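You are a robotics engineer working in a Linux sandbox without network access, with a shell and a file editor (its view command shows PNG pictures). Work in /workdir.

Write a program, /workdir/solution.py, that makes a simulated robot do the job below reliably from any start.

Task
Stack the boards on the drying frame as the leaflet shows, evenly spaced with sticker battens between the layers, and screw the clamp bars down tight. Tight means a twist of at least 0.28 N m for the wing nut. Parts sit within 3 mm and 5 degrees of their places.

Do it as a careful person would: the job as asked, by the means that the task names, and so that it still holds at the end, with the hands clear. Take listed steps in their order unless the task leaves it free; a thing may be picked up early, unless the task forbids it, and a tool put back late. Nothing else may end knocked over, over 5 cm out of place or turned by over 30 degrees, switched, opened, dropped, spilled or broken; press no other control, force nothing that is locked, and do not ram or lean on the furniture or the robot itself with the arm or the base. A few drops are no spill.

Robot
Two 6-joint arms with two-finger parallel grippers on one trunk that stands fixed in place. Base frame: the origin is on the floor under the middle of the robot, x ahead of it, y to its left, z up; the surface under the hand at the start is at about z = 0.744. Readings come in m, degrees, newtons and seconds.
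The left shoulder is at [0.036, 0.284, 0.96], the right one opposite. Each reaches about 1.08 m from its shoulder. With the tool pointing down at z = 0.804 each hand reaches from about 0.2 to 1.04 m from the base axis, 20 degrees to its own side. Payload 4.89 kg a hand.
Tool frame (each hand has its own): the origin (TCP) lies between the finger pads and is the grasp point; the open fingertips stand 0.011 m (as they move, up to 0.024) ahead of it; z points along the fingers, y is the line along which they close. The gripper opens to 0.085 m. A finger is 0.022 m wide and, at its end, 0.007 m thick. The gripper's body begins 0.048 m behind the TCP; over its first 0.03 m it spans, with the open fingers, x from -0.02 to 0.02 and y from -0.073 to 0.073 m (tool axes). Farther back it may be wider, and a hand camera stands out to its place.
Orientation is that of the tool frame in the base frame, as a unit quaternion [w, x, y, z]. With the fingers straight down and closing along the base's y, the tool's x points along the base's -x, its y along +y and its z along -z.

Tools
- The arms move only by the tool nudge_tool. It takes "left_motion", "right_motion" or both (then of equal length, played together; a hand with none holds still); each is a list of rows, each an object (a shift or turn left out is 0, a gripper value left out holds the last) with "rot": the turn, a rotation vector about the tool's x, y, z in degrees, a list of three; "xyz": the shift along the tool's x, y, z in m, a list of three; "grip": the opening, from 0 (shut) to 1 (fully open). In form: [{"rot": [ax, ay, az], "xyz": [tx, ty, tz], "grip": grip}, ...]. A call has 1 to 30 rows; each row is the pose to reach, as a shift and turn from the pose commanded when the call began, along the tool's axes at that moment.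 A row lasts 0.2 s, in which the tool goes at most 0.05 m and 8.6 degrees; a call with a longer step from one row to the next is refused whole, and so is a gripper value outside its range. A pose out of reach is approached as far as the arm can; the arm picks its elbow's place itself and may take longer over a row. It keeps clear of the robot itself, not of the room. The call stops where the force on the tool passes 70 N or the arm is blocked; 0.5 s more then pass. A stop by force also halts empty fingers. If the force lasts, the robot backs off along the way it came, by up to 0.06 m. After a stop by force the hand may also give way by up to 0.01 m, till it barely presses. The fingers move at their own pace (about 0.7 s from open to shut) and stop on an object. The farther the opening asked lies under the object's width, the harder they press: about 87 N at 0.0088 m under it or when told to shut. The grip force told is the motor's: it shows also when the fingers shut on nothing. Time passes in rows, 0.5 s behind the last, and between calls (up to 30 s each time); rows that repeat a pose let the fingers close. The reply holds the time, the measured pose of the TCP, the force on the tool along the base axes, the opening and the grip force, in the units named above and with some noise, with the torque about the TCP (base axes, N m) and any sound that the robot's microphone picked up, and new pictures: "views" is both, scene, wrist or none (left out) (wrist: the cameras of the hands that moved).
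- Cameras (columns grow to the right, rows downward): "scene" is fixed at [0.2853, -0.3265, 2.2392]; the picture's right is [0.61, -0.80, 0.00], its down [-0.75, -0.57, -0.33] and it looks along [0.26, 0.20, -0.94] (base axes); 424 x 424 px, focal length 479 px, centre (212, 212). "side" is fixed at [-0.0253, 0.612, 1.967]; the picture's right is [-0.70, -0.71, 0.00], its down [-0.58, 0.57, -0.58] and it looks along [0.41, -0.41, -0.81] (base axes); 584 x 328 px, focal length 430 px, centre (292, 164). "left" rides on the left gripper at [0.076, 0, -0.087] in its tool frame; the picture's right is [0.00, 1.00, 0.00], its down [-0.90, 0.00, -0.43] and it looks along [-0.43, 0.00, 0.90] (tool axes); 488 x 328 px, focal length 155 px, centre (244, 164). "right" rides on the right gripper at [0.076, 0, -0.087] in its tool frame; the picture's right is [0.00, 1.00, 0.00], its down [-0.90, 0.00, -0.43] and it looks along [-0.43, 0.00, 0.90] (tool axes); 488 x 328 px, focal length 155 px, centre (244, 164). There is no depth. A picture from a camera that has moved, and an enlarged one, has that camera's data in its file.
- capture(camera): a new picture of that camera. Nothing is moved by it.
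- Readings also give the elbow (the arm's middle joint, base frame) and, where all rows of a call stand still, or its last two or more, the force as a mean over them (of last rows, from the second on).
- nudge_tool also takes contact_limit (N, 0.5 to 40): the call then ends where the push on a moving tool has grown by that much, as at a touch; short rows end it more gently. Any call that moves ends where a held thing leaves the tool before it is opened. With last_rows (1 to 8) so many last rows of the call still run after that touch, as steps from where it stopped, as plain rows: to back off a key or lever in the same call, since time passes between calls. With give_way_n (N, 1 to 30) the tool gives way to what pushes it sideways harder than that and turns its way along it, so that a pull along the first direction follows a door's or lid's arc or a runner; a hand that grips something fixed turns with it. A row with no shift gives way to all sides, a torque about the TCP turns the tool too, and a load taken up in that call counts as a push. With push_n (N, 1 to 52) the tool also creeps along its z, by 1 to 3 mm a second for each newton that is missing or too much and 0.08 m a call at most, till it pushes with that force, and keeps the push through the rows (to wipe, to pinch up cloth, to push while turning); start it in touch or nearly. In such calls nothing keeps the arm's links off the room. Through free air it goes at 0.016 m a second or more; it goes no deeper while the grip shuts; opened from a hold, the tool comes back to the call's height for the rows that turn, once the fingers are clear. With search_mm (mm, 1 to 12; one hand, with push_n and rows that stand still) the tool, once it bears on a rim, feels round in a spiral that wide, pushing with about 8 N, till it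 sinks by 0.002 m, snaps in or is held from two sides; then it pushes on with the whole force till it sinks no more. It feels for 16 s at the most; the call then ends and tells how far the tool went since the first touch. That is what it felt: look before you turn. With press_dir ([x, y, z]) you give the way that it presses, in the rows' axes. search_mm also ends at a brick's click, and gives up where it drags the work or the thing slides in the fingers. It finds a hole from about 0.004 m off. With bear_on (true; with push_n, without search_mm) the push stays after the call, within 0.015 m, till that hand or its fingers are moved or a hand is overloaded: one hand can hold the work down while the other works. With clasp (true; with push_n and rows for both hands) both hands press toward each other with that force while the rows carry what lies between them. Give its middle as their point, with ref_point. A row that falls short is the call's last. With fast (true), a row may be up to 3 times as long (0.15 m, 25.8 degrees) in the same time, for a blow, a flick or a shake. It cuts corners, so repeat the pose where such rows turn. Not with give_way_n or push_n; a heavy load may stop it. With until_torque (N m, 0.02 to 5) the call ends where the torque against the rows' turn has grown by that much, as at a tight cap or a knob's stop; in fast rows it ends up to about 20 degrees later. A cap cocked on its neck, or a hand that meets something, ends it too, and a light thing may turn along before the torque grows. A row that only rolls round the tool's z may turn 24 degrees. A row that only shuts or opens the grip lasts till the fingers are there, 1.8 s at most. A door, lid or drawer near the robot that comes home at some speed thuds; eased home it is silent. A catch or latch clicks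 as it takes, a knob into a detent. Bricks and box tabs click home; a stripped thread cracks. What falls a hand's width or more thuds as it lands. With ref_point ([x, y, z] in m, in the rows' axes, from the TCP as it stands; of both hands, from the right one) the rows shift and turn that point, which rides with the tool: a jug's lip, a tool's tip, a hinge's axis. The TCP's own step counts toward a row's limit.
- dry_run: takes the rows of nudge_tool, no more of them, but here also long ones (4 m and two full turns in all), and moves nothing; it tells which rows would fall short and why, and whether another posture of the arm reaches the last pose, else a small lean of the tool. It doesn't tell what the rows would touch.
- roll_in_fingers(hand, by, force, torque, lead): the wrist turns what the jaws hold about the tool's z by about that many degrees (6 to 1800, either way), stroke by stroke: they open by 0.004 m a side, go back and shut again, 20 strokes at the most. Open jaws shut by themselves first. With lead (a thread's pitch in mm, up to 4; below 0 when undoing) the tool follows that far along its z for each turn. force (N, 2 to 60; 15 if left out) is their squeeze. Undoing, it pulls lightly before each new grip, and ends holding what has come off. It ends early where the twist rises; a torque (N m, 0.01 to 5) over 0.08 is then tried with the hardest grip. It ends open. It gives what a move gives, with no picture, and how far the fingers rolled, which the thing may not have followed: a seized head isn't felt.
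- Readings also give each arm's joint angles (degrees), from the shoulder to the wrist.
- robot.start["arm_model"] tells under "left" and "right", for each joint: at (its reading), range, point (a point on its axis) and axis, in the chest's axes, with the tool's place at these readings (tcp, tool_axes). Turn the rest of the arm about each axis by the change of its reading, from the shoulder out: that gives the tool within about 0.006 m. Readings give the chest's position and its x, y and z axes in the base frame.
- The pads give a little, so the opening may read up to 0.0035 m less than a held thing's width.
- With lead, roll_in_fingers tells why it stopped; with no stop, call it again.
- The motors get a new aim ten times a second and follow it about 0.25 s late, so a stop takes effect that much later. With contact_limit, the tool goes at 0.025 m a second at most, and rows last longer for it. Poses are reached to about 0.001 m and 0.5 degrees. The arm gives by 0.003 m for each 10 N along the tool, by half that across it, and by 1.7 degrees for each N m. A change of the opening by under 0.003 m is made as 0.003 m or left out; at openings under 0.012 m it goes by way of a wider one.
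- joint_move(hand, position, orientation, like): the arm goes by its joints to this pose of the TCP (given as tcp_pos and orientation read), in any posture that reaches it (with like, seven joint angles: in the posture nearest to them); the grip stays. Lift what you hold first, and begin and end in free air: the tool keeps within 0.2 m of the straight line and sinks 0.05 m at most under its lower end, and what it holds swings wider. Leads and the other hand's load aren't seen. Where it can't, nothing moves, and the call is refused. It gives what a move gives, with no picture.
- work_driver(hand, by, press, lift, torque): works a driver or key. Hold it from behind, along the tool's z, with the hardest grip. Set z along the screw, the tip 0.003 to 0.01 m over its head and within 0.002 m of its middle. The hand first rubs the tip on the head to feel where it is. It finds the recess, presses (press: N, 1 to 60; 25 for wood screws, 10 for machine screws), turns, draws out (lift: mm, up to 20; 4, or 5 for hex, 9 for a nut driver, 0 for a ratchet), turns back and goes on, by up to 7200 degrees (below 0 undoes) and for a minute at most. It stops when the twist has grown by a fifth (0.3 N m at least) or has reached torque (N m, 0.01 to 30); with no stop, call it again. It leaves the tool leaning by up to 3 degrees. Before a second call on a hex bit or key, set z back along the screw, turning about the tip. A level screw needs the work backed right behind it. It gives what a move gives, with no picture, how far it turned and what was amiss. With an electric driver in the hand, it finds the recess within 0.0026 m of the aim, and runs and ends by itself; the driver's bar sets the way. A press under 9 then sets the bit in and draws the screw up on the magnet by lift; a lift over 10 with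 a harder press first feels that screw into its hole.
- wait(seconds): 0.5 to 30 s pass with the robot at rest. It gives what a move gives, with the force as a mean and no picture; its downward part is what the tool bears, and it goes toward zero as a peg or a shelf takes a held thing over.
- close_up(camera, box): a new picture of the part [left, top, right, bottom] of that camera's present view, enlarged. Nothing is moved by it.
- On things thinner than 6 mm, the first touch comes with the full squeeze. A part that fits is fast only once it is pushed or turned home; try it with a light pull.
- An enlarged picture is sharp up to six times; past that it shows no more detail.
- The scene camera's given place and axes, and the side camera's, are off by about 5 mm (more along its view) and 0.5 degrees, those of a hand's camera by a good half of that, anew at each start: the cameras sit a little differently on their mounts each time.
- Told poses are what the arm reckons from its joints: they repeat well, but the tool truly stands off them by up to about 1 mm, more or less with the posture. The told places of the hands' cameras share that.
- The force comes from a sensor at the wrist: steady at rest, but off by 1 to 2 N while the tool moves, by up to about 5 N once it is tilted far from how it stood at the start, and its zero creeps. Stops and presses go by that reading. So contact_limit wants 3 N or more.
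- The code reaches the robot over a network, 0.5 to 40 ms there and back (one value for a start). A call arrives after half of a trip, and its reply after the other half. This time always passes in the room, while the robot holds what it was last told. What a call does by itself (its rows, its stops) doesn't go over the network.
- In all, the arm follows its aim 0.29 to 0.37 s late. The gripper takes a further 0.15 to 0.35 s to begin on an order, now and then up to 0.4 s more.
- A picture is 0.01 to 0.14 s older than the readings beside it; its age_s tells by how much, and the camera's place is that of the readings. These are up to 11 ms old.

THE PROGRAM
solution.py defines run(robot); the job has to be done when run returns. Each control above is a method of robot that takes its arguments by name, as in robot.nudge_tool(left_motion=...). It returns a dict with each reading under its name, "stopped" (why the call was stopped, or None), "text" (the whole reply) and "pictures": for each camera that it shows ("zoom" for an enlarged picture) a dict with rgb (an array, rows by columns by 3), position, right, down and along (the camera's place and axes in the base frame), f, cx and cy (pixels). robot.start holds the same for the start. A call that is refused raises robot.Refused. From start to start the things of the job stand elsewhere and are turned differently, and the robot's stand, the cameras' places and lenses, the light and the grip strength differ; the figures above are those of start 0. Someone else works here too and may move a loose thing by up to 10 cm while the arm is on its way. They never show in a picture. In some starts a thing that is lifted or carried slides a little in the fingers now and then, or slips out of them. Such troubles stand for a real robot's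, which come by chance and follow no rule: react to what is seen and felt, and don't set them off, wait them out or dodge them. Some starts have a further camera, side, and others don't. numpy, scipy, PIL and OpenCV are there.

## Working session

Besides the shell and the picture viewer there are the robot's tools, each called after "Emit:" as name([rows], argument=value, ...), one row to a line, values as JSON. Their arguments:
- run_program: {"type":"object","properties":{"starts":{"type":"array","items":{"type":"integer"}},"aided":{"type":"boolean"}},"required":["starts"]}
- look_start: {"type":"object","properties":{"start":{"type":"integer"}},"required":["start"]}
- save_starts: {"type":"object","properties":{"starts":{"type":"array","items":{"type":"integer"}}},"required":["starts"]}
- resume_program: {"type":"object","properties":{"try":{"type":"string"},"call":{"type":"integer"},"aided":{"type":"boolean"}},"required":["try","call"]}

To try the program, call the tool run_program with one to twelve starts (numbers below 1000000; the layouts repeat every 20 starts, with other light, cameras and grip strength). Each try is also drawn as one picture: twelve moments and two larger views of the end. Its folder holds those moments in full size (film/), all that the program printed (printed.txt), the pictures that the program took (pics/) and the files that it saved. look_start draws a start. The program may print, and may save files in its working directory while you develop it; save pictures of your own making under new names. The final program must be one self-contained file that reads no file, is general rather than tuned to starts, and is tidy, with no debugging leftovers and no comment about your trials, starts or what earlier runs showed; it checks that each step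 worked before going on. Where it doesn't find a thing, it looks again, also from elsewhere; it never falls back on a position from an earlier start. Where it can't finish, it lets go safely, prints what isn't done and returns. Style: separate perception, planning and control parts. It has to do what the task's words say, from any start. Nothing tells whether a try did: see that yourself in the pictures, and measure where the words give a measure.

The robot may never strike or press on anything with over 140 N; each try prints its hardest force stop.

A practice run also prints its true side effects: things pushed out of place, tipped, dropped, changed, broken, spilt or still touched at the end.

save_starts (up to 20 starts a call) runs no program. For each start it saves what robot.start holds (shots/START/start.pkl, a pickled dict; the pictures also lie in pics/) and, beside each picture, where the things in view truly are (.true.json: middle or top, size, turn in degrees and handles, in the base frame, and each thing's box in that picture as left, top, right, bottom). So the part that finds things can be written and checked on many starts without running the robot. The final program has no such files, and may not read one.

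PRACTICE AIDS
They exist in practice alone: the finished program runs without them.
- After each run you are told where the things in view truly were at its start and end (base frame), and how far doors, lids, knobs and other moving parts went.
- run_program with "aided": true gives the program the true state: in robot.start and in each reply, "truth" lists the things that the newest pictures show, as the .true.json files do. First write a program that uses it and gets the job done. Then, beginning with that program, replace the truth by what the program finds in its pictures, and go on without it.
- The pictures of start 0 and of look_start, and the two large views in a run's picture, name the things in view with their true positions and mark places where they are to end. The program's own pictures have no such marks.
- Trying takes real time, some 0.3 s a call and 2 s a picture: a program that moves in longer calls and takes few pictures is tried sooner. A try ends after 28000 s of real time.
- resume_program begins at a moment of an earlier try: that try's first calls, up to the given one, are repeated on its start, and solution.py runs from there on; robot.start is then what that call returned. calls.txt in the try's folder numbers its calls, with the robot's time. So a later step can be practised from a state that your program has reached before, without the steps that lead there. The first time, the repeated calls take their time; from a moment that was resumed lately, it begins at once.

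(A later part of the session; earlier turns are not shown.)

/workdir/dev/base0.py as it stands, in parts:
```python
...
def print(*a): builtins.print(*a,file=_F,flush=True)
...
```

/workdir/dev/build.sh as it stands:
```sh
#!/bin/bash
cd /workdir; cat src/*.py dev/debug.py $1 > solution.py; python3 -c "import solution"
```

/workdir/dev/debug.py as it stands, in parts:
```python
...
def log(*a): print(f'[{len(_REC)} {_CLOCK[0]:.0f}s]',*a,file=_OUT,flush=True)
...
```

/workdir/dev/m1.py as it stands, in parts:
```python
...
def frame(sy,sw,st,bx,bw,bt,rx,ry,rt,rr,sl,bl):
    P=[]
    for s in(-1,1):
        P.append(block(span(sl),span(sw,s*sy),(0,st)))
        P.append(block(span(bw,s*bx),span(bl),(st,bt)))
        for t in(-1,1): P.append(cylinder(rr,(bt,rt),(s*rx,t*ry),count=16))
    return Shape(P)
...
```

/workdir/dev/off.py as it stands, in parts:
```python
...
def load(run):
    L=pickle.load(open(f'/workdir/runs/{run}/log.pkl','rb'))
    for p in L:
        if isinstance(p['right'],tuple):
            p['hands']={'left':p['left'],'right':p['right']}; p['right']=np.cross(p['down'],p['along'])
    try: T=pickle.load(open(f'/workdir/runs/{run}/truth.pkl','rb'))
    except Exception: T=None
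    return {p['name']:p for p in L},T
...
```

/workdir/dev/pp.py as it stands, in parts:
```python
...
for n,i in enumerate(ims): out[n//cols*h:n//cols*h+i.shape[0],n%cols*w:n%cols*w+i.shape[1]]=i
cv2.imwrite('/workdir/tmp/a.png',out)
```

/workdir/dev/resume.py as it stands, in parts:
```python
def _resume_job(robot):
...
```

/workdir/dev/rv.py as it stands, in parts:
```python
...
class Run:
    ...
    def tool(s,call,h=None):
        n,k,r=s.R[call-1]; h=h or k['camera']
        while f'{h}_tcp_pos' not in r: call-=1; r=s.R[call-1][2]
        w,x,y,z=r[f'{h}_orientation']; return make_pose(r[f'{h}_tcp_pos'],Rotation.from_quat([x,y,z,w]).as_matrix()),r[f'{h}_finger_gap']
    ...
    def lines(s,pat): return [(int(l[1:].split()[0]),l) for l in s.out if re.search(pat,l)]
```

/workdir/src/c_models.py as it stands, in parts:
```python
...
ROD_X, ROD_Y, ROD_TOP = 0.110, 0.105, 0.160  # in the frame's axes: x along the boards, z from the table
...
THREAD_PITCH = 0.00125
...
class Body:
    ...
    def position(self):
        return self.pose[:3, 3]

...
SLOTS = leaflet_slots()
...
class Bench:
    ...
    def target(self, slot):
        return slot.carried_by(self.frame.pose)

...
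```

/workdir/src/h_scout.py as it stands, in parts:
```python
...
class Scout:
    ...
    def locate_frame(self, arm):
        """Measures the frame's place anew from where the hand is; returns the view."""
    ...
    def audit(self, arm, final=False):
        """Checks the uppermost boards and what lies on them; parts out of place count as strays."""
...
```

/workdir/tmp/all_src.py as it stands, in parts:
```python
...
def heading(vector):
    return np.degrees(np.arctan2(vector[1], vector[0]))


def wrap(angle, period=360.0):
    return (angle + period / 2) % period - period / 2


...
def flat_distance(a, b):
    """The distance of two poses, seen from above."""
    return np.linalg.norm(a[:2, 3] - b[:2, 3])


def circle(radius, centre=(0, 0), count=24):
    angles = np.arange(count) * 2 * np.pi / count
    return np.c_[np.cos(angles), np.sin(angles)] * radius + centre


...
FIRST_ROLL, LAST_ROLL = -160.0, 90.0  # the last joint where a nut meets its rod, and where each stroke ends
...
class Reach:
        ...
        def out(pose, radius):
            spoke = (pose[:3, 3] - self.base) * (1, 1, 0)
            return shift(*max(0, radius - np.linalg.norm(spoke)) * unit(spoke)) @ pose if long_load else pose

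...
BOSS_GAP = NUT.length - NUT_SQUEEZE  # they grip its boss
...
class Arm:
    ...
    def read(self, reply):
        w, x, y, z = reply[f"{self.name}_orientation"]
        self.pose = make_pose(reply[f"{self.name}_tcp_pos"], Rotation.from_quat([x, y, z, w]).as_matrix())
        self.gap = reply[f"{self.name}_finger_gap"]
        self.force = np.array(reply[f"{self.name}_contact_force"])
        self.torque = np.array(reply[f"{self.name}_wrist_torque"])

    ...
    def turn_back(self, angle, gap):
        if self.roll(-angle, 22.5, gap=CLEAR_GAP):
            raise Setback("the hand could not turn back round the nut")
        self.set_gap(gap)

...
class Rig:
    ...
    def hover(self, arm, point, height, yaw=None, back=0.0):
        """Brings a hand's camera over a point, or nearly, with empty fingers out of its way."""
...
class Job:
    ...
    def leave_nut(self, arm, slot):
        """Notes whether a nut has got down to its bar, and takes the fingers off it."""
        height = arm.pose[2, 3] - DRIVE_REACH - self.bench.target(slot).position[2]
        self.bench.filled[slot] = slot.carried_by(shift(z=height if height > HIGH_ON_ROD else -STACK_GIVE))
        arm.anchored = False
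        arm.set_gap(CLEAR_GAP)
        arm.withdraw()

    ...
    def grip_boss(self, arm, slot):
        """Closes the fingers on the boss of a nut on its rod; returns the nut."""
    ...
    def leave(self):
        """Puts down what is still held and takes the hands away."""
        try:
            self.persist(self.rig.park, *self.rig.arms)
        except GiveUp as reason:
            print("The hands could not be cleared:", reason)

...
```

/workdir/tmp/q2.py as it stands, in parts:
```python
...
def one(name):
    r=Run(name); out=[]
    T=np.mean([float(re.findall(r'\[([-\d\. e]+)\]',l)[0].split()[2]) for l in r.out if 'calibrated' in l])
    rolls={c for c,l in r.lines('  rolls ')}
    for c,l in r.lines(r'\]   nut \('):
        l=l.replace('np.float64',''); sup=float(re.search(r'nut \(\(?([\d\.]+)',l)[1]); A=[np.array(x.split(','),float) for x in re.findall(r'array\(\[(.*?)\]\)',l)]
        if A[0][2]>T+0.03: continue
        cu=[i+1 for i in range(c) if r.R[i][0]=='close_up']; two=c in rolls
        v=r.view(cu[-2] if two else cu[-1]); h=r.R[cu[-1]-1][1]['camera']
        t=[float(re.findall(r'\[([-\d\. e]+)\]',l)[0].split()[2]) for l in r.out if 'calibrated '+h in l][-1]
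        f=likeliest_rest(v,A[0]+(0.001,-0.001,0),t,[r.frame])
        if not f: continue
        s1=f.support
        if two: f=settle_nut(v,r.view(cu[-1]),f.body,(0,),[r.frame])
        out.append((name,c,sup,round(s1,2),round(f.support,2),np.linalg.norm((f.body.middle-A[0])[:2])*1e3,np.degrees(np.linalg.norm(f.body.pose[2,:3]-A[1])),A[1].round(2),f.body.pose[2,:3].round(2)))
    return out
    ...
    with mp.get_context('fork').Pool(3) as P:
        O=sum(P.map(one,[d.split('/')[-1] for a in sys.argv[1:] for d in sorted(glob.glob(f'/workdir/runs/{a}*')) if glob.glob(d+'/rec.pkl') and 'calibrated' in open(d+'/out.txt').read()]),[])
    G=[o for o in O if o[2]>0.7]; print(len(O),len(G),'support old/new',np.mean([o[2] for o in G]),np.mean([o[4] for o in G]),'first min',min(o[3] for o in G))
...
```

```bash
cd /workdir && python3 -c "import matplotlib; print(matplotlib.__version__)"; cat > dev/tq.py <<'E'
# tq.py runs : twist against turned angle for each nut, rounds in colours
import sys,glob,re,cv2,numpy as np
D=[d for a in sys.argv[1:] for d in sorted(glob.glob(f'/workdir/runs/{a}*'))]; W,H=340,110
im=np.full((H*len(D),W*4,3),255,np.uint8)
for r,d in enumerate(D):
    N={}; cur=None
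    for l in open(d+'/out.txt'):
        w=l.split()
        if 'TIGHTEN' in l: cur=N.setdefault(int(w[3]),dict(a=0,n=-1,P=[])); cur['n']+=1; last=None
        elif cur and ('  stroke' in l or '  twist' in l):
            roll=float(w[4] if 'stroke' in l else w[3]); T=float(re.findall(r'\[([-\d\. e]+)\]',l)[1].split()[2])
            if last is None: step=float(w[3]) if 'stroke' in l and not stopped else 3
            else: step=(roll-last+20)%180-20
            cur['a']+=step; last=roll; cur['P'].append((cur['a'],T,cur['n']))
        stopped='~' in l
    for k,n in N.items():
        x0,y0=(k-15)*W,(r+1)*H-5
        for t,c in((0,(0,0,0)),(0.28,(0,160,0)),(0.45,(200,200,200))): cv2.line(im,(x0,int(y0-t*120)),(x0+W-8,int(y0-t*120)),c)
        for a,T,j in n['P']: cv2.circle(im,(int(x0+a*0.6),int(y0-T*120)),2,[(255,0,0),(0,140,255),(0,0,255),(255,0,255),(0,0,0)][min(j,4)],-1)
        cv2.putText(im,f"{d[-3:]} n{k} {n['a']:.0f}deg",(x0+2,r*H+12),0,0.4,(0,0,0))
cv2.imwrite('/workdir/tmp/a.png',im)
E
python3 dev/tq.py 040_start400 040_start409 040_start41[0-7]
```

```text
Traceback (most recent call last):
  File "<string>", line 1, in <module>
    import matplotlib; print(matplotlib.__version__)
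    ^^^^^^^^^^^^^^^^^
ModuleNotFoundError: No module named 'matplotlib'
```

View /workdir/tmp/a.png

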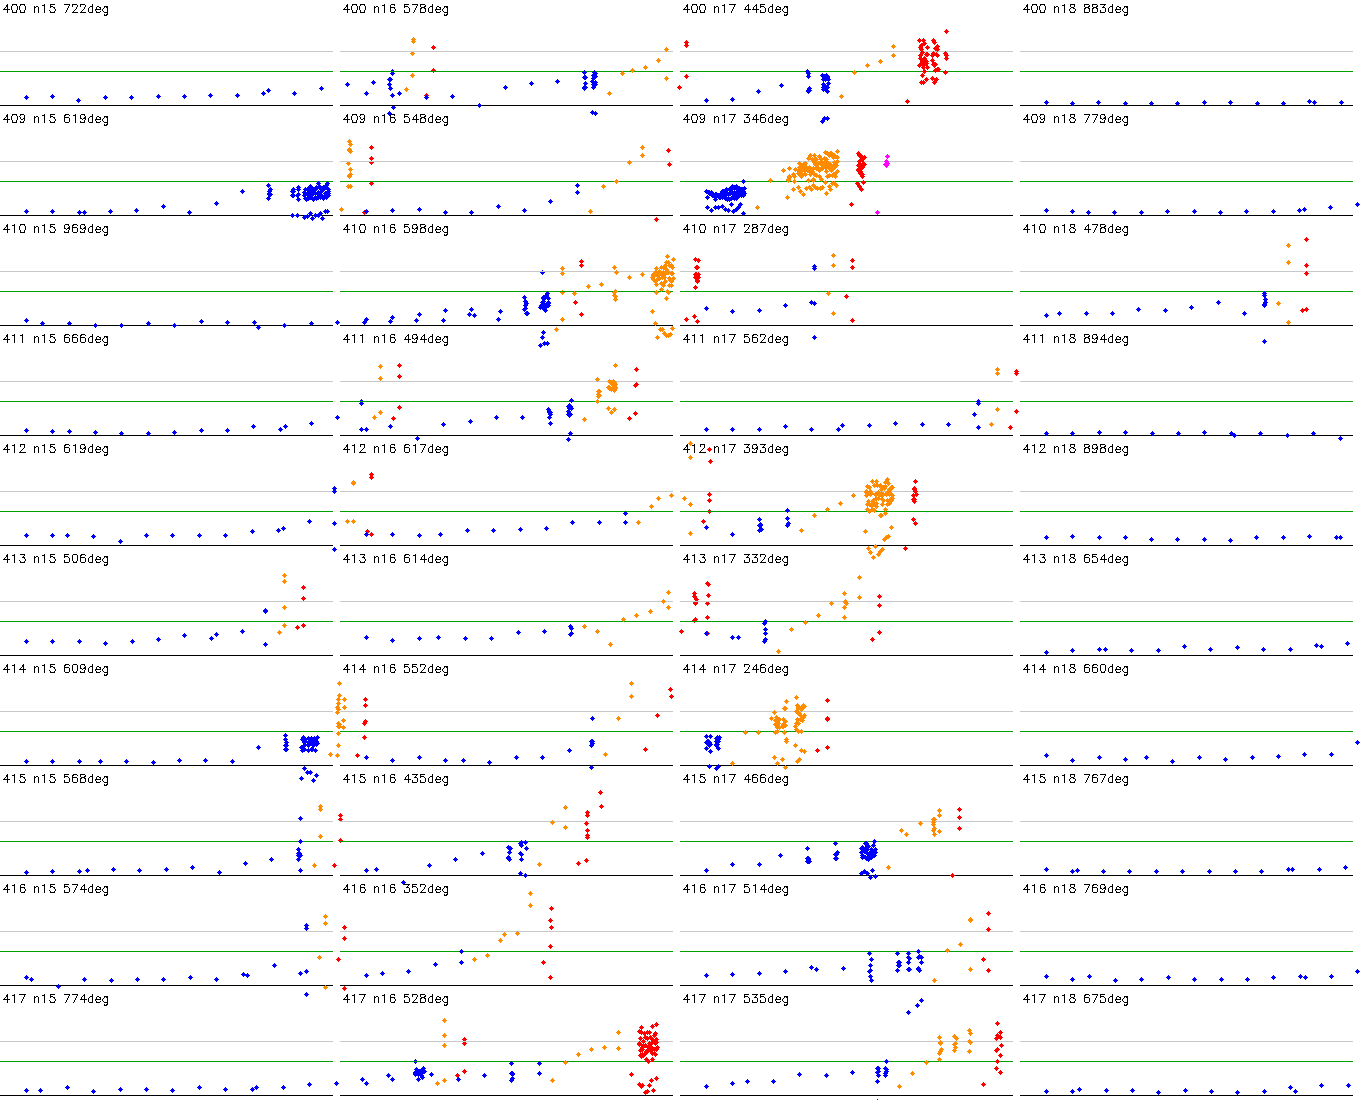

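```bash
cd /workdir && cat dev/resume.py; head -c 1500 dev/replay.py; echo; echo ----; ls -t dev/e[0-9].py dev/m[0-9].py dev/r[0-9].py dev/mk*; cat dev/e7.py | head -50; grep -l "crack" runs/*/out.txt runs/*/printed.txt 2>/dev/null | head; ls runs | cut -c1-3 | uniq -c | tr '\n' ' '
```

```text
def _resume_job(robot):
    S=_pickle.load(open('/workdir/tmp/state.pkl','rb')); now=robot.start; robot.start=S['start']
    job=Job(robot); b=job.bench; K={k.name:k for k in BOARDS+(BATTEN,BAR,NUT)}
    b.frame=Body(FRAME,S['frame']); b.table=S['table']; b.loose=[part(K[n],p) for n,p in S['loose']]; b.strays=[part(K[n],p) for n,p in S.get('strays',[])]
    b.filled={SLOTS[i]:SLOTS[i].at(p) for i,p in S['filled']} if 'filled' in S else {s:s for s in SLOTS[:S['stacked']]}; b.outline=S['table_top']
    for c in [job.scout.scene]+[a.camera for a in job.rig.arms]: c.correction=S['corr'][c.name]
    for a in job.rig.arms: a.read(now); a.aim=S['aims'][a.name]
    job.rig.working=max(job.rig.arms,key=lambda a:flat_distance(a.pose,a.rest_pose))
    for k in job.scout.palette.tints: job.scout.palette.tints[k]=S['tints'][k.name]
    job.scout.survey=lambda:None
    return job
def _run(robot):
    job=_resume_job(robot)
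    try: job.work()
    except GiveUp as e: log('GIVEUP',e)
    _after(job); job.leave(); job.report()
def _after(job): pass
#!/usr/bin/env python3
"""replay.py RUN CALL : replays a run with its own solution.py up to a call and saves the job's state to tmp/state.pkl"""
import sys,pickle,glob,cv2,importlib.util,io,gc
class Stop(BaseException): pass
class Replay:
    replaying=True
    class Refused(Exception): pass
    def __init__(s,run,upto=10**9,live=None):
        s.start,s.R=pickle.load(open(run+'/rec.pkl','rb')); s.n=0; s.k=0; s.upto=upto; s.live=live
        if live: s.Refused=live.Refused; s.replaying=False
        s.F=sorted(glob.glob(run+'/pics/*_zoom.png'),key=lambda f:int(f.split('/')[-1].split('_')[0]))
        s.F=s.F[-sum(r[0]=='close_up' and not isinstance(r[2],str) for r in s.R):]
    def __getattr__(s,name):
        def f(**k):
            if s.n>=min(s.upto,len(s.R)):
                if s.live: return getattr(s.live,name)(**k)
                raise Stop()
            n,_,r=s.R[s.n]; s.n+=1
            assert n==name,(s.n,n,name)
            if isinstance(r,str): raise s.Refused(r)
            if n=='close_up':
                r=dict(r); r['pictures']={'zoom':dict(r['pictures']['zoom'],rgb=cv2.imread(s.F[s.k])[:,:,::-1].copy())}; s.k+=1
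            return r
        return f
def replay(run,call,source=None,out=None):
    spec=importlib.util.spec_from_file_location('old',source or run+'/solution.py'); m=importlib.util.module_from_spec(spec); sys.modules['old']=m; spec.loader.exec_module(m)
    m._OUT=out or io.StringIO(); jobs=[]
    init=m.Job.__init__
    def spy(self,robot): jobs.
----
dev/mk_fallen.py
dev/mk_nutset.py
dev/r4.py
dev/r3.py
dev/r2.py
dev/r1.py
dev/m5.py
dev/e7.py
dev/e6.py
dev/e5.py
dev/e4.py
dev/m4.py
dev/m3.py
dev/e3.py
dev/m2.py
dev/m1.py
dev/e2.py
dev/e1.py
def run(robot):
    g=Rig2(robot)
    g.move('left',[0.55,0.18,0.98],down(180),grip=0.55)
    R=down(270,-55)
    print(R)
    g.move('right',[0.55,-0.12,1.10],R); g.show('right')
    g.snap('right',[94,0,394,202],'a')
    g.move('left',[0.55,0.18,0.98],down(270)); g.snap('right',[94,0,394,202],'b')
    g.move('left',[0.55,0.18,0.98],down(180)); g.move('left',[0.55,0.18,0.98],down(90)); g.snap('right',[94,0,394,202],'c')
    g.snap('right',[0,0,488,328],'d')
    r=robot.dry_run(left_motion=[{'xyz':[0,0.9,0]}]); print({k:v for k,v in r.items()})
    r=robot.dry_run(left_motion=[{'xyz':[-0.3,0,-0.1]}]); print({k:v for k,v in r.items()})
    r=robot.dry_run(left_motion=[{'xyz':[0.01,0,-0.1]}]); print({k:v for k,v in r.items()})
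    r=robot.dry_run(left_motion=[{'rot':[0,0,350]}]); print({k:v for k,v in r.items()})
    g.save()
      1 002       1 003       3 004       1 005       1 006       1 007      12 010       1 011       1 012       1 013       1 014       1 015       1 016       1 017       1 018       1 019       1 020       1 021       1 022       4 023       1 024       4 025       4 026       4 028       4 029       4 030       4 031       4 032       8 034       8 035       4 036       4 037       8 038       8 039      12 040 
```

```bash
cd /workdir && cat > tmp/q3.py <<'E'
exec(open('/workdir/dev/rv.py').read())
for d in [d for a in sys.argv[1:] for d in sorted(glob.glob(f'/workdir/runs/{a}*'))]:
    r=Run(d.split('/')[-1]); N={}; cur=None; mode=None
    def hand(c): return 'left' if 'left_motion' in r.R[c-1][1] else 'right'
    for l in r.out:
        w=l.split()
        if not l.startswith('['): continue
        c=int(w[0][1:])
        if 'SLOT' in l and int(w[3])>14: cur=N[int(w[3])]=dict(down=0,t=0,steps=[]); mode='down'; last=None
        elif 'TIGHTEN' in l: cur=N[int(w[3])]; mode='t'; last=None; cur['steps'].append(0)
        elif '  on rod' in l: cur['p0']=r.tool(c,hand(c))[0]
        elif '  started' in l: cur['p1']=r.tool(c,hand(c))[0]
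        elif '  stroke' in l or '  twist' in l:
            h=hand(c); a,b=r.tool(c-1,h)[0],r.tool(c,h)[0]; st=(heading(a[:,0])-heading(b[:,0])+30)%360-30
            cur[mode]+=st-(4 if mode=='down' and cur['down'] and st>100 else 0); cur['pe']=b
            if mode=='t': cur['steps'][-1]+=st
    o=''
    for k,n in sorted(N.items()):
        sink=(n['p0'][2,3]-n['p1'][2,3])*1e3; tot=250+n['down']+n['t']; ex=heading(n['p0'][:,0])-heading(n['pe'][:,0])+90
        tot2=tot+wrap(ex-tot+40,180)-40
        o+=f"| {'H' if sum(n['steps'][1:])<65 else 's'} {sink:.1f} {tot2:.0f} d{sink+(tot2-250)/288:.2f} y{(heading(n['pe'][:,0])-heading(r.frame.pose[:,0]))%180:3.0f} "
    print(d[-3:],o)
E
python3 tmp/q3.py 038 040
```

```text
306 | s 0.9 2282 d7.96 y  2 | s 1.1 2101 d7.53 y 60 | s 1.1 2096 d7.51 y 76 | H 1.1 2317 d8.28 y153 
318 | s 1.0 2194 d7.75 y116 | s 0.9 2011 d7.02 y114 | s 1.3 2185 d8.02 y140 | s 1.0 2432 d8.58 y 16 
338 | H 0.8 2260 d7.78 y 50 | s 1.1 1975 d7.09 y151 | H 0.8 2193 d7.55 y132 | H 1.0 2434 d8.58 y 14 
341 | H 0.8 2291 d7.89 y 54 | s 0.6 1998 d6.67 y176 | H 0.7 2191 d7.44 y122 | H 1.0 2450 d8.64 y 38 
347 | s 1.0 2397 d8.45 y112 | s 1.1 2068 d7.41 y 85 | H 1.1 2192 d7.84 y152 | s 0.9 2281 d7.95 y 15 
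349 | s 0.8 2136 d7.35 y 22 | s 0.8 2193 d7.55 y 87 | s 0.8 2036 d7.00 y138 | s 0.8 2365 d8.14 y115 
351 | s 1.0 2375 d8.38 y143 | s 1.1 1927 d6.92 y 60 | s 0.8 2192 d7.54 y113 | s 1.2 2452 d8.84 y 28 
353 | H 1.1 2365 d8.44 y153 | s 0.9 2099 d7.32 y 66 | H 0.9 2193 d7.65 y160 | s 1.0 2282 d8.06 y 16 
400 | s 0.8 2351 d8.10 y154 | s 0.7 2197 d7.46 y130 | s 0.8 2173 d7.48 y125 | s 1.2 2288 d8.28 y  1 
401 | s 0.7 2283 d7.76 y  9 | s 1.2 2110 d7.66 y 64 | s 0.6 2192 d7.34 y120 | H 1.0 2406 d8.49 y 82 
406 | H 0.9 2411 d8.40 y 54 | s 1.1 2073 d7.43 y 89 | H 1.0 2192 d7.74 y108 | H 1.1 2281 d8.15 y 10 
409 | s 1.0 2193 d7.75 y145 | s 0.8 2158 d7.43 y121 | s 1.1 2188 d7.83 y166 | s 1.0 2380 d8.40 y 99 
410 | H 1.3 2440 d8.90 y 91 | s 1.0 2141 d7.56 y 41 | H 0.7 2192 d7.44 y128 | s 0.7 2189 d7.43 y  5 
411 | H 0.9 2272 d7.92 y 66 | s 0.7 1955 d6.62 y 32 | H 1.1 2191 d7.84 y115 | H 1.0 2438 d8.60 y 42 
412 | H 1.0 2229 d7.87 y112 | s 0.8 2197 d7.56 y152 | s 0.9 2157 d7.52 y156 | H 0.8 2447 d8.43 y 45 
413 | H 0.9 2227 d7.77 y110 | s 0.8 2179 d7.50 y166 | s 0.8 2186 d7.52 y168 | H 1.2 2256 d8.16 y 43 
414 | s 1.1 2114 d7.57 y174 | s 0.8 2067 d7.11 y 90 | s 0.7 2004 d6.79 y120 | H 0.7 2348 d7.98 y129 
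415 | s 0.8 2317 d7.98 y  3 | s 0.9 2094 d7.30 y 46 | s 1.0 2194 d7.75 y 99 | s 1.0 2388 d8.42 y 75 
416 | H 0.9 2243 d7.82 y 87 | s 0.6 2009 d6.71 y146 | s 0.8 2189 d7.53 y113 | H 0.7 2379 d8.09 y 95 
417 | s 0.8 2370 d8.16 y 99 | s 0.9 2095 d7.31 y 77 | s 1.3 2139 d7.86 y167 | H 0.9 2293 d8.00 y  7 
```

```bash
cd /workdir && tail -c +1480 dev/replay.py; cat dev/r4.py; grep -a -n "TIGHTEN" runs/040_start414/out.txt | head -1; grep -a -B14 -m1 "TIGHTEN" runs/040_start414/out.txt | sed 's/np.float64//g; s/  */ /g' | cut -c1-150
```

```text
py(self,robot): jobs.append(self); init(self,robot)
    m.Job.__init__=spy
    try: m._run(m._Rec(Replay(run,call)))
    except Stop: pass
    return m,jobs[0]
if __name__=='__main__':
    run=glob.glob('/workdir/runs/'+sys.argv[1])[0]; call=int(sys.argv[2])
    m,job=replay(run,call)
    b=job.bench
    S=dict(start=Replay(run).start,frame=b.frame.pose,table=b.table,loose=[(x.kind.name,x.pose) for x in b.loose],strays=[(x.kind.name,x.pose) for x in b.strays],
           filled=[(m.SLOTS.index(s),x.pose) for s,x in b.filled.items()],
           corr={c.name:c.correction for c in [job.scout.scene]+[a.camera for a in job.rig.arms]},aims={a.name:a.aim for a in job.rig.arms},
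           tints={k.name:v for k,v in job.scout.palette.tints.items()},table_top=b.outline)
    pickle.dump(S,open('/workdir/tmp/state.pkl','wb')); print(m._OUT.getvalue()[-600:])
def _st(tag,arm): log(tag, round(arm.reach.roll(arm.pose), 2), arm.force, arm.torque, arm.gap, arm.pose[:3,3])
_fill=Job.fill_next_slot
def _f(job):
    if job.bench.open_slots[0].kind is NUT:
        Job.fill_next_slot=_fill
        try: _expA(job)
        except Exception: log(_tb.format_exc())
    _fill(job)
Job.fill_next_slot=_f
def _expA(job):
    global SQUEEZE
    b=job.bench; slot=SLOTS[15]; keep=Planner.rests
    Planner.rests=lambda s,arm,spot,upright: [] if upright else keep(s,arm,spot,upright)
    V=[(0.002,0,0.014),(0.002,0.002,0.006),(0.0045,0.002,0.006),(0.0095,0.002,0.006)]*3
    try:
        lying=[n for n in b.loose if n.kind is NUT and not stands_upright(n)]
        nut=max(lying,key=lambda n:flat_distance(n.pose,b.frame.pose))
        for sq,deep,op in [(0.0095,0,0.014)]+V:
            arm=job.rig.arms_by_distance(nut.position)[0]
            nut=job.scout.inspect_nut(arm,nut); b.misses.clear()
            tipped=abs(nut.pose[2,1])>0.25
            if stands_upright(nut): break
            arm,g=job.planner.grasp(nut,SLOTS[15] if (b.target(SLOTS[15]).position[1]>b.frame.position[1])==(arm.name=='left') else SLOTS[18])
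            if tipped: g.pose=raised(g.pose,-deep); g.opening=g.width+op
            SQUEEZE=sq
            try: job.pick(arm,nut,g); ok=True
            except Setback as e: ok=False; log('fail',e)
            log('EXPA',tipped,sq,deep,op,ok,arm.gap)
            if ok:
                try: job.put_down(arm); nut=b.loose[-1]
                except Dropped as e: log('EXPA dropped'); nut=e.body.at(shift(*e.body.position[:2],b.table))
    finally: Planner.rests=keep; SQUEEZE=0.0095; b.misses.clear()
def _grab(job,slot,roll0=-30):
    bench=job.bench; arm=job.rig.arms_by_distance(bench.target(slot).position)[0]
    job.rig.hover(arm, (bench.target(slot).position + bench.frame.position) / 2, 0.27)
    job.scout.locate_frame(arm); nut = job.scout.nut_on_rod(arm, slot)
    roll = wrap(arm.reach.roll(nut.pose @ turn(x=180)) -roll0, 180) + roll0
    reach = NUT.height - WING_GRIP_DEPTH + fingertip(NUT.width)
    pose = arm.reach.rolled(nut.position + reach * UP, roll)
    job.rig.travel(arm, raised(pose, 0.025), NUT.width + 0.012); arm.lower_to(pose, 0.004)
    return arm,reach
def _rif(robot,arm,**k):
    r=robot.roll_in_fingers(hand=arm.name,**k); arm.read(r); arm.aim=arm.pose; _st(f'rif {k}',arm); log({a:b for a,b in r.items() if not a.startswith(('left','right','chest','text'))}); return r
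_tighten=Job.tighten
def _t(job,slot):
    Job.tighten=_tighten
    for i in range(4):
        try: _expB(job,i)
        except Exception: log(_tb.format_exc())
    raise GiveUp('end of experiment')
Job.tighten=_t
def _expB(job,i):
    global SQUEEZE,SEATED_TWIST
    slot=SLOTS[15+i]; arm,reach=_grab(job,slot); _st(f'EXPB {i}',arm)
    try:
        if i in (0,3):
            for _ in range(3):
                r=_rif(job.robot,arm,by=900,force=30,torque=0.4,lead=1.25)
                if r['stopped'] or r.get('fingers rolled',0)<890: break
        else:
            SQUEEZE=0.003 if i==1 else 0.005; SEATED_TWIST=0.4
            arm.wind(900,4); _st('wound',arm)
        arm.set_gap(NUT.width-0.004); _st('grip',arm)
        for k in range(8):
            arm.roll(0.5,1); _st('on',arm)
            if arm.torque[2]>0.35: break
        for k in range(8): arm.roll(-0.4,1); _st('off',arm)
        for k in range(12):
            arm.roll(0.6,1); _st('on',arm)
            if arm.torque[2]>0.6: break
    finally: job.leave_nut(arm,slot,reach)
386:[835 1543s] TIGHTEN 18 left (0.2, 0.45, 0.45)
[785 1434s] pulled [ 0.3 -0.5 -9.8] [ 0.04 -0.03 0.01] [0.5079 0.1273 0.9325]
[791 1443s] stroke 90 90.0 [-0.7 -0.2 -0.9] [ 0.02 -0.11 0.06] 0.0208 [0.5082 0.1277 0.9292]
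[794 1450s] stroke 184 89.8 [-1.3 -0.5 -0.5] [ 0.08 -0.05 0.06] 0.0212 [0.5082 0.1271 0.9286]
[797 1457s] stroke 184 89.9 [-1.2 -0.6 0.1] [ 0.14 -0.15 0.04] 0.0212 [0.5082 0.1278 0.9277]
[800 1464s] stroke 184 90.1 [ 0. -0.2 -0.5] [0.1 0. 0.05] 0.0212 [0.5084 0.1276 0.9275]
[803 1472s] stroke 184 89.9 [ 0.5 -0.5 -1.1] [0.15 0.05 0.04] 0.0216 [0.5078 0.1275 0.9263]
[806 1479s] stroke 184 90.0 [-1.8 -0.6 -0.2] [ 0.14 -0.19 0.07] 0.0216 [0.508 0.1272 0.926 ]
[809 1486s] stroke 184 90.1 [-1.4 -0.9 -0.6] [ 0.14 -0.19 0.05] 0.0216 [0.5082 0.1276 0.9257]
[812 1493s] stroke 184 90.1 [-0.5 -0.9 -0.1] [ 0.16 -0.06 0.04] 0.0208 [0.5082 0.1276 0.9248]
[815 1500s] stroke 184 89.9 [-0.6 -0.7 -1.1] [ 0.11 -0.07 0.04] 0.0208 [0.5083 0.1274 0.9243]
[818 1506s] stroke 10 -83.7 [-0.4 -0.7 -0.4] [ 0.09 -0.02 0.04] 0.0212 [0.5084 0.1271 0.9246]
[823 1513s] frame 0.81 0.86 [ 0.2 -0.7 0. ]mm [0. 0. 0.1]deg
[825 1517s] nut on rod 1.0 [-0.1 0.8 0. ]mm [ 0. 0. 98.]deg
[832 1534s] nut on rod 1.0 [-0. 0.9 0. ]mm [ 0. 0. 89.76]deg
[835 1543s] TIGHTEN 18 left (0.2, 0.45, 0.45)
```

```bash
cd /workdir && sed -n 818,823p runs/040_start414/calls.txt; sed -e 's/o+=f"| .*/o+=f"| {tot2-n[chr(116)]:.0f} {np.round(n[\x27steps\x27])} {tot2:.0f}"/' tmp/q3.py > tmp/q4.py; python3 tmp/q4.py 040; time python3 dev/replay.py 040_start414 820 | tail -3 | cut -c1-200; cp tmp/state.pkl tmp/state_414.pkl
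```

```text
818 1506.1 s nudge_tool
819 1507.3 s nudge_tool
820 1508.8 s nudge_tool
821 1511.7 s nudge_tool
822 1513.1 s nudge_tool
823 1513.1 s close_up
400 | 1631 [654.  34.  33.] 2351| 1621 [426. 117.  33.] 2197| 1729 [247. 109.  87.] 2173| 1406 [814.  34.  34.] 2288
401 | 1750 [466.  33.  33.] 2283| 1507 [480.  90.  34.] 2110| 1896 [231.  33.  32.] 2192| 1579 [762.  33.  32.] 2406
406 | 1716 [630.  32.  32.] 2411| 1407 [501. 112.  53.] 2073| 1735 [393.  32.  32.] 2192| 1576 [639.  33.  32.] 2281
409 | 1575 [547.  37.  34.] 2193| 1610 [396. 109.  43.   0.] 2158| 1843 [107. 156.  44.  38.] 2188| 1602 [713.  32.  33.] 2380
410 | 1472 [905.  31.  31.] 2440| 1544 [348. 208.  42.] 2141| 1906 [225.  31.  31.] 2192| 1713 [408.  39.  30.] 2189
411 | 1607 [602.  31.  31.] 2272| 1461 [386.  74.  34.] 1955| 1631 [497.  31.  32.] 2191| 1544 [831.  32.  32.] 2438
412 | 1612 [557.  32.  29.] 2229| 1582 [475. 107.  32.] 2197| 1765 [180. 173.  39.] 2157| 1550 [833.  31.  32.] 2447
413 | 1723 [442.  31.  31.] 2227| 1566 [385. 162.  66.] 2179| 1855 [142. 156.  33.] 2186| 1603 [590.  32.  31.] 2256
414 | 1506 [529.  45.  35.] 2114| 1516 [421.  65.  65.] 2067| 1760 [ 65. 141.  39.] 2004| 1688 [595.  33.  32.] 2348
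415 | 1750 [501.  33.  33.] 2317| 1660 [309.  65.  59.] 2094| 1728 [326. 106.  33.] 2194| 1622 [701.  33.  32.] 2388
416 | 1671 [510.  30.  31.] 2243| 1658 [202. 114.  35.] 2009| 1675 [402.  83.  29.] 2189| 1611 [706.  31.  31.] 2379
417 | 1597 [707.  34.  33.] 2370| 1568 [332. 131.  64.] 2095| 1605 [344. 139.  51.] 2139| 1619 [610.  32.  32.] 2293
[815 1500s]   stroke 184 89.9 [-0.6 -0.7 -1.1] [ 0.11 -0.07  0.04] 0.0208 [0.5083 0.1274 0.9243]
[818 1506s]   stroke 10 -83.7 [-0.4 -0.7 -0.4] [ 0.09 -0.02  0.04] 0.0212 [0.5084 0.1271 0.9246]

real	2m32.879s
user	3m51.052s
sys	0m3.376s
```

```bash
cd /workdir && cat > dev/x0.py <<'E'
def _visit(job,first,fn):
    bench=job.bench; first=SLOTS[first]
    across = max(job.twists_due, key=lambda slot: flat_distance(slot.pose, first.pose))
    slots = dict(zip(job.rig.arms, sorted((first, across), key=lambda slot: bench.target(slot).position[1])))
    arms = sorted(slots, key=lambda arm: arm is not job.rig.working)
    job.rig.hover(arms[0], bench.frame.position, ROD_TOP + 0.22); job.scout.locate_frame(arms[0])
    try:
        nuts = [job.grip_boss(arm, slots[arm]) for arm in arms]
        for arm in arms: _A[SLOTS.index(slots[arm])]-=32; fn(arm,SLOTS.index(slots[arm]))
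    finally:
        for arm in arms:
            if arm.anchored: job.leave_nut(arm, slots[arm])
def _to(arm,k,goal,swing=2,stop=0.6,piece=16):
    out=[]
    while goal-_A[k]>1:
        if arm.reach.roll(arm.aim)>LAST_ROLL-5: arm.turn_back(180,BOSS_GAP)
        a=arm.reach.roll(arm.aim); s=min(goal-_A[k],LAST_ROLL-a,piece)
        st=arm.roll(s,swing,s/360*THREAD_PITCH,until_torque=0.9); _A[k]+=arm.reach.roll(arm.aim)-a
        out.append(f'{_A[k]:.0f}:{arm.torque[2]*100:.0f}'+('S' if st else ''))
        if st or arm.torque[2]>stop: break
    log('X',k,' '.join(out))
E
cat > dev/x1.py <<'E'
_A={15:1569,16:1580,17:1823,18:1752}
def _run(robot):
    job=_resume_job(robot)
    _visit(job,15,lambda a,k:_to(a,k,1900,4,piece=44))
    _visit(job,16,lambda a,k:_to(a,k,2020,4,piece=32))
    _visit(job,15,lambda a,k:_to(a,k,2100))
    _visit(job,16,lambda a,k:_to(a,k,2180,1,0.8,10))
    _visit(job,15,lambda a,k:_to(a,k,2400,1,0.8,10))
    _visit(job,16,lambda a,k:_to(a,k,2400,1,0.8,10))
    job.scout.audit(job.rig.working,final=True); job.leave()
E
dev/build.sh "dev/resume.py dev/x0.py dev/x1.py"
```

```text
(no output)
```

Emit:
resume_program(try="040_start414", call=820, aided=true)

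```text
start 414: the program ran to its end; ended at 2198 s after 289 calls; force stops 0; side effects: none; picture: runs/041_start414/film.png
truly, at the start (base frame, m): drying frame middle [0.621, 0.027, 0.826], turned -86.0 degrees; dark board middle [0.402, 0.343, 0.755], turned -95.0 degrees; dark board middle [0.709, 0.378, 0.755], turned -88.0 degrees; dark board middle [0.366, -0.294, 0.755], turned -96.0 degrees; sticker batten middle [0.516, -0.326, 0.753], turned -94.0 degrees; sticker batten middle [0.575, -0.284, 0.753], turned -92.0 degrees; orange board middle [0.499, 0.487, 0.755], turned -94.0 degrees; orange board middle [0.626, 0.392, 0.755], turned -93.0 degrees; orange board middle [0.848, 0.368, 0.755], turned -95.0 degrees; sticker batten middle [0.635, -0.297, 0.753], turned -93.0 degrees; sticker batten middle [0.687, -0.3, 0.753], turned -93.0 degrees; pale board middle [0.56, 0.36, 0.755], turned -93.0 degrees; pale board middle [0.783, 0.371, 0.755], turned -93.0 degrees; pale board middle [0.445, -0.329, 0.755], turned -90.0 degrees; clamp bar middle [0.733, -0.288, 0.757], turned -94.0 degrees; clamp bar middle [0.919, -0.292, 0.757], turned -112.0 degrees
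truly, at the end (base frame, m): drying frame middle [0.622, 0.028, 0.826], turned -86.0 degrees; dark board middle [0.622, 0.028, 0.801], turned -86.0 degrees; dark board middle [0.56, 0.024, 0.801], turned -86.0 degrees; dark board middle [0.685, 0.031, 0.801], turned -87.0 degrees; sticker batten middle [0.615, 0.137, 0.848], turned 4.0 degrees; sticker batten middle [0.63, -0.082, 0.817], turned -176.0 degrees; orange board middle [0.685, 0.032, 0.832], turned -86.0 degrees; orange board middle [0.622, 0.027, 0.832], turned -87.0 degrees; orange board middle [0.561, 0.023, 0.832], turned -86.0 degrees; sticker batten middle [0.616, 0.137, 0.816], turned 4.0 degrees; sticker batten middle [0.63, -0.082, 0.848], turned 3.0 degrees; pale board middle [0.623, 0.026, 0.864], turned -86.0 degrees; pale board middle [0.561, 0.022, 0.864], turned -86.0 degrees; pale board middle [0.685, 0.031, 0.864], turned -86.0 degrees; clamp bar middle [0.63, -0.083, 0.884], turned -176.0 degrees; clamp bar middle [0.615, 0.136, 0.884], turned 4.0 degrees
```

```bash
cd /workdir; grep -a "\] X \|  frame \|RESULT\|crack\|Error" runs/041_start414/out.txt | sed 's/np.float64//g; s/  */ /g' | cut -c1-330
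```

```text
[3 1513s] frame 0.82 0.87 [-0.1 -0.3 0. ]mm [0. 0. 0.09]deg
[20 1556s] X 18 1764:4 1808:4 1852:7 1896:6 1900:5
[33 1590s] X 15 1581:5 1625:4 1669:2 1704:4 1748:2 1792:2 1836:2 1880:5 1900:1
[41 1606s] frame 0.85 0.93 [ 0.6 -0.5 0. ]mm [ 0. 0. -0.2]deg
[73 1678s] X 16 1580:3 1612:3 1644:4 1676:4 1708:2 1740:2 1754:2 1786:2 1818:2 1850:3 1882:1 1914:3 1934:2 1966:4 1998:2 2020:3
[83 1699s] X 17 1823:6 1855:6 1887:5 1919:6 1927:5 1959:6 1991:6 2020:4
[91 1716s] frame 0.84 0.87 [-0.3 0.4 0. ]mm [0. 0. 0.26]deg
[120 1784s] X 18 1884:5 1900:6 1916:5 1932:7 1948:5 1964:5 1980:6 1996:4 2012:8 2028:6 2044:8 2060:7 2076:8 2092:7 2100:6
[137 1822s] X 15 1884:1 1900:2 1916:3 1932:4 1948:4 1964:4 1980:7 1996:5 2012:7 2028:6 2044:6 2060:6 2076:9 2092:9 2100:10
[145 1838s] frame 0.81 0.87 [-0.7 -0.6 0. ]mm [ 0. 0. -0.32]deg
[179 1923s] X 16 1998:5 2008:10 2018:10 2028:9 2038:7 2048:15 2058:17 2068:13 2078:3 2088:15 2098:17 2108:23 2118:29 2128:22 2138:35 2148:39 2158:44 2168:30 2178:56 2180:51
[201 1980s] X 17 1998:6 2008:8 2018:6 2028:5 2038:10 2048:8 2058:7 2068:7 2074:7 2084:8 2094:9 2104:9 2114:13 2124:13 2134:10 2144:10 2154:18 2164:18 2174:14 2180:9
[209 1996s] frame 0.82 0.85 [-0.1 0.5 0. ]mm [0. 0. 0.14]deg
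[240 2075s] X 18 2078:13 2088:18 2098:20 2108:20 2118:15 2128:-1 2138:16 2148:27 2158:27 2168:34 2178:34 2188:45 2198:43 2208:48 2218:50 2228:64 2238:84
[246 2091s] X 15 2078:12 2088:7 2098:39 2108:67 2118:77 2128:86
[254 2108s] frame 0.81 0.89 [ 0.5 -0.4 0. ]mm [ 0. 0. -0.29]deg
[271 2150s] X 16 2158:5 2168:3 2178:29 2188:72 2193:58S
[279 2172s] X 17 2158:12 2168:5 2178:35 2188:54 2198:61 2208:74 2218:80 2228:95
[287 2189s] frame 0.81 0.91 [0.5 0.5 0. ]mm [ 0. 0. -0.47]deg
[287 2189s] RESULT pale board 1.0 1.0 [-0.4 -0.6 0. ]mm [0. 0. 0.1]deg 0.75
[287 2189s] RESULT pale board 0.94 0.95 [-0.5 -0.3 0. ]mm [ 0. 0. -0.2]deg 0.77
[287 2189s] RESULT pale board 0.98 1.0 [ 0.7 -0.8 0. ]mm [ 0. 0. -0.03]deg 0.72
[287 2189s] RESULT clamp bar 0.95 0.91 [-0.6 -0.2 0. ]mm [ 0. 0. -0.12]deg 0.95
[287 2189s] RESULT clamp bar 0.89 1.0 [0.4 0.4 0. ]mm [ 0. 0. -0.02]deg 1.0
```

```bash
cd /workdir && cat > tmp/q5.py <<'E'
exec(open('/workdir/dev/rv.py').read())
r=Run(sys.argv[1]); N={}
def hand(r,c): return 'left' if 'left_motion' in r.R[c-1][1] else 'right'
for l in r.out:
    w=l.split()
    if 'SLOT' in l: k=int(w[3])
    elif '  on rod' in l: c=int(w[0][1:]); N[k]=r.tool(c,hand(r,c))[0]
x=Run(sys.argv[2])
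for c,l in x.lines(r'\] X '):
    k=int(l.split()[3]); A=float(l.split()[-1].split(':')[0]); ex=heading(N[k][:,0])-heading(x.tool(c,hand(x,c))[0][:,0])+90
    print(k,l.split()[-1],round(A+32+wrap(ex-A-32,180)))
E
python3 tmp/q5.py 040_start414 041_start414; grep -a "  on rod\|started\|pulled" runs/040_start414/out.txt | sed 's/np.float64//g; s/  */ /g' | cut -c1-130
```

```text
18 1900:5 1928
15 1900:1 1931
16 2020:3 2046
17 2020:4 2053
18 2100:6 2160
15 2100:10 2163
16 2180:51 2236
17 2180:9 2245
18 2238:84 2328
15 2128:86 2221
16 2193:58S 2252
17 2228:95 2310
[509 890s] on rod [-0.5 -0.6 0.2] [-0.2 0.1 3.4]mm [-0.2 -0.16 0.17]deg
[511 896s] started [-2.2 -1.8 3.6] [0.11 0.02 0.06] [ 0.7348 -0.075 0.9322]
[512 898s] pulled [-1.5 -2.6 -3. ] [ 0.01 -0.03 0.06] [ 0.7348 -0.0749 0.9322]
[590 1054s] on rod [-0.7 -0.4 0.3] [-0.2 -0.1 3.5]mm [-0.11 -0. 0. ]deg
[592 1061s] started [ 0.5 -2.1 4.2] [-0.07 -0.04 0.06] [ 0.5257 -0.0914 0.9318]
[593 1062s] pulled [ 2.5 -1.4 -4.7] [ 0. -0.12 0.05] [ 0.5257 -0.0914 0.9318]
[671 1218s] on rod [-0.8 -1.9 -0.1] [-0.3 0.1 3.3]mm [-0.08 0.14 0.05]deg
[673 1226s] started [-2.9 -3. 5.6] [0.24 0. 0.04] [0.7176 0.1446 0.9325]
[674 1228s] pulled [-1.2 -4. -4.6] [ 0.21 -0.1 0.01] [0.7176 0.1446 0.9325]
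[782 1426s] on rod [-0.5 -0.9 0.3] [-0.6 -0. 3.8]mm [-0.18 -0.18 0.25]deg
[784 1433s] started [-1. 0.3 1.6] [0.07 0.01 0.03] [0.5079 0.1273 0.9324]
[785 1434s] pulled [ 0.3 -0.5 -9.8] [ 0.04 -0.03 0.01] [0.5079 0.1273 0.9325]
```

```bash
cd /workdir && tail -1 runs/041_start414/out.txt; python3 - <<'E'
import pickle,numpy as np
S,R=pickle.load(open('/workdir/runs/041_start414/rec.pkl','rb'))
for a,b in((222,246),(266,279)):
    o=[]
    for i in range(a,b+1):
        n,k,r=R[i-1]
        if n=='nudge_tool':
            h='left' if 'left_motion' in k else 'right'; o.append(f"{h[0]}{r[h+'_wrist_torque'][2]*100:.0f}/{r[h+'_finger_gap']*1e3:.1f}/{r[h+'_gripper_force']:.0f}")
    print(' '.join(o))
E
sed -e 's/o+=f"| .*/o+=f"| {\x27H\x27 if max(n[\x27steps\x27][1:])<35 else \x27s\x27} {tot2-2192:4.0f} z{n[\x27z\x27]} k{sink:.1f} "/' -e "s/cur\['p0'\]=r.tool/cur['z']=re.findall(r'\\\\[([-\\\\d\\\\. e]+)\\\\]mm',l)[0].split()[2]; cur['p0']=r.tool/" tmp/q3.py > tmp/q4.py; python3 tmp/q4.py 038 040; grep -a -h -A3 "rif {" runs/0[12]*/out.txt | cut -c1-420 | head -12
```

```text
[289 2198s] END real 2095 cpu 12
l13/18.0/34 l18/18.0/34 l20/18.0/34 l20/18.0/34 l15/17.6/33 l-1/17.2/28 l16/16.8/28 l27/16.8/27 l27/16.8/28 l34/17.2/29 l34/17.2/30 l45/17.2/32 l43/17.6/32 l48/17.6/32 l50/17.6/34 l64/18.0/34 l1/54.8/0 l56/18.0/36 l84/18.0/36 r12/17.6/34 r7/16.8/29 r39/17.2/31 r67/18.0/35 r77/18.0/36 r86/18.4/38
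l9/18.0/34 r5/17.6/31 r3/16.8/27 r29/17.2/29 r72/18.0/33 r58/18.4/36 l12/17.6/32 l5/16.8/28 l35/17.2/29 l54/17.6/31 l61/17.6/33 l74/18.0/34 l80/18.0/35 l95/18.4/36
306 | H   90 z3.4 k0.9 | s  -91 z3.2 k1.1 | s  -96 z2.4 k1.1 | H  125 z3.1 k1.1 
318 | H    2 z3.3 k1.0 | s -181 z4.2 k0.9 | s   -7 z2.9 k1.3 | H  240 z3.2 k1.0 
338 | H   68 z3.2 k0.8 | s -217 z3.3 k1.1 | H    1 z3.4 k0.8 | H  242 z3.5 k1.0 
341 | H   99 z3.6 k0.8 | s -194 z4. k0.6 | H   -1 z3.2 k0.7 | H  258 z3. k1.0 
347 | H  205 z3.2 k1.0 | s -124 z3.9 k1.1 | H    0 z3.1 k1.1 | H   89 z3.2 k0.9 
349 | H  -56 z2.9 k0.8 | s    1 z3.4 k0.8 | s -156 z2.8 k0.8 | H  173 z3.7 k0.8 
351 | s  183 z2.5 k1.0 | s -265 z3.5 k1.1 | H    0 z2.8 k0.8 | H  260 z3. k1.2 
353 | H  173 z2.9 k1.1 | s  -93 z3.9 k0.9 | H    1 z2.7 k0.9 | H   90 z2.9 k1.0 
400 | H  159 z3.5 k0.8 | s    5 z3.7 k0.7 | s  -19 z3.5 k0.8 | H   96 z3.2 k1.2 
401 | H   91 z3.1 k0.7 | s  -82 z3.6 k1.2 | H    0 z3.3 k0.6 | H  214 z3.6 k1.0 
406 | H  219 z3.3 k0.9 | s -119 z3.7 k1.1 | H    0 z3.1 k1.0 | H   89 z3.2 k1.1 
409 | s    1 z3.2 k1.0 | s  -34 z3.3 k0.8 | s   -4 z2.7 k1.1 | H  188 z4.2 k1.0 
410 | H  248 z3.2 k1.3 | s  -51 z3.5 k1.0 | H    0 z3.3 k0.7 | s   -3 z3.3 k0.7 
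411 | H   80 z3.4 k0.9 | s -237 z3.5 k0.7 | H   -1 z2.9 k1.1 | H  246 z4. k1.0 
412 | H   37 z3.9 k1.0 | s    5 z4.2 k0.8 | s  -35 z3.3 k0.9 | H  255 z3.9 k0.8 
413 | H   35 z3.2 k0.9 | s  -13 z3.3 k0.8 | s   -6 z2.9 k0.8 | H   64 z3.3 k1.2 
414 | s  -78 z3.4 k1.1 | s -125 z3.5 k0.8 | s -188 z3.3 k0.7 | H  156 z3.8 k0.7 
415 | H  125 z3.5 k0.8 | s  -98 z3.3 k0.9 | s    2 z3.2 k1.0 | H  196 z3.7 k1.0 
416 | H   51 z3.5 k0.9 | s -183 z3.7 k0.6 | s   -3 z3.1 k0.8 | H  187 z3.7 k0.7 
417 | H  178 z3. k0.8 | s  -97 z3. k0.9 | s  -53 z2.4 k1.3 | H  101 z3.3 k0.9 
[301 1328s] rif {'by': 400, 'force': 30, 'torque': 0.35, 'lead': 1.25} 125.92 [-0.1  0.5  0.8] [-0.09 -0.01  0.03] 0.0612 [0.5637 0.0883 0.9191]
[301 1328s] que: [-0.09, -0.01, 0.03] | left_finger_gap: 0.0612 | left_gripper_force: 0.1 | left_joint angles: [20.6, 20.6, 0.0, 99.4, 119.7, 90.3, -125.9] | left_elbow: [0.1979, 0.361, 1.3581] | right_tcp_pos: [0.2977, -0.799, 1.1473] | right_orientation: [0.001, 0.001, 1.0, 0.001] | right_contact_force: [-0.9, 0.0, 2.8] | right_mean force: [-1.1, -0.06, 2.57] | right_wrist_torque: [0.0, -0.16, -0.03] | right_finger
[306 1334s]   frame 0.67 [ 1.3 -1.2  0. ]mm [0.   0.   0.07]deg
[307 1334s]   nut on rod 0.98 [-0.7 -0.3  0. ]mm [0.   0.   0.41]deg
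--
[1260 2074s] rif {'by': 900, 'force': 30, 'torque': 0.4, 'lead': 1.25} -17.46 [-0.2  0.5 -0.9] [-0.3  -0.07  0.09] 0.0172 [ 0.7328 -0.0748  0.9214]
[1260 2074s] {'stopped': 'the grip shut on nothing', 'clock': 2073.8, 'fingers rolled': 636.0, 'strokes': 5, 'pictures': {}}
[1261 2075s] grip -17.46 [-0.3  1.3 -1.5] [-0.18 -0.04  0.  ] 0.038 [ 0.7328 -0.0748  0.9214]
[1262 2076s] on -16.99 [ 0.   1.  -1.5] [-0.14  0.    0.  ] 0.038 [ 0.7328 -0.0748  0.9214]
--
[1379 2264s] rif {'by': 900, 'force': 30, 'torque': 0.4, 'lead': 1.25} -45.83 [ 0.5 -1.4  0.4] [-0.05 -0.05 -0.04] 0.0172 [0.5056 0.1278 0.9206]
[1379 2264s] {'stopped': 'the grip shut on nothing', 'clock': 2263.8, 'fingers rolled': 45.0, 'strokes': 1, 'pictures': {}}
```

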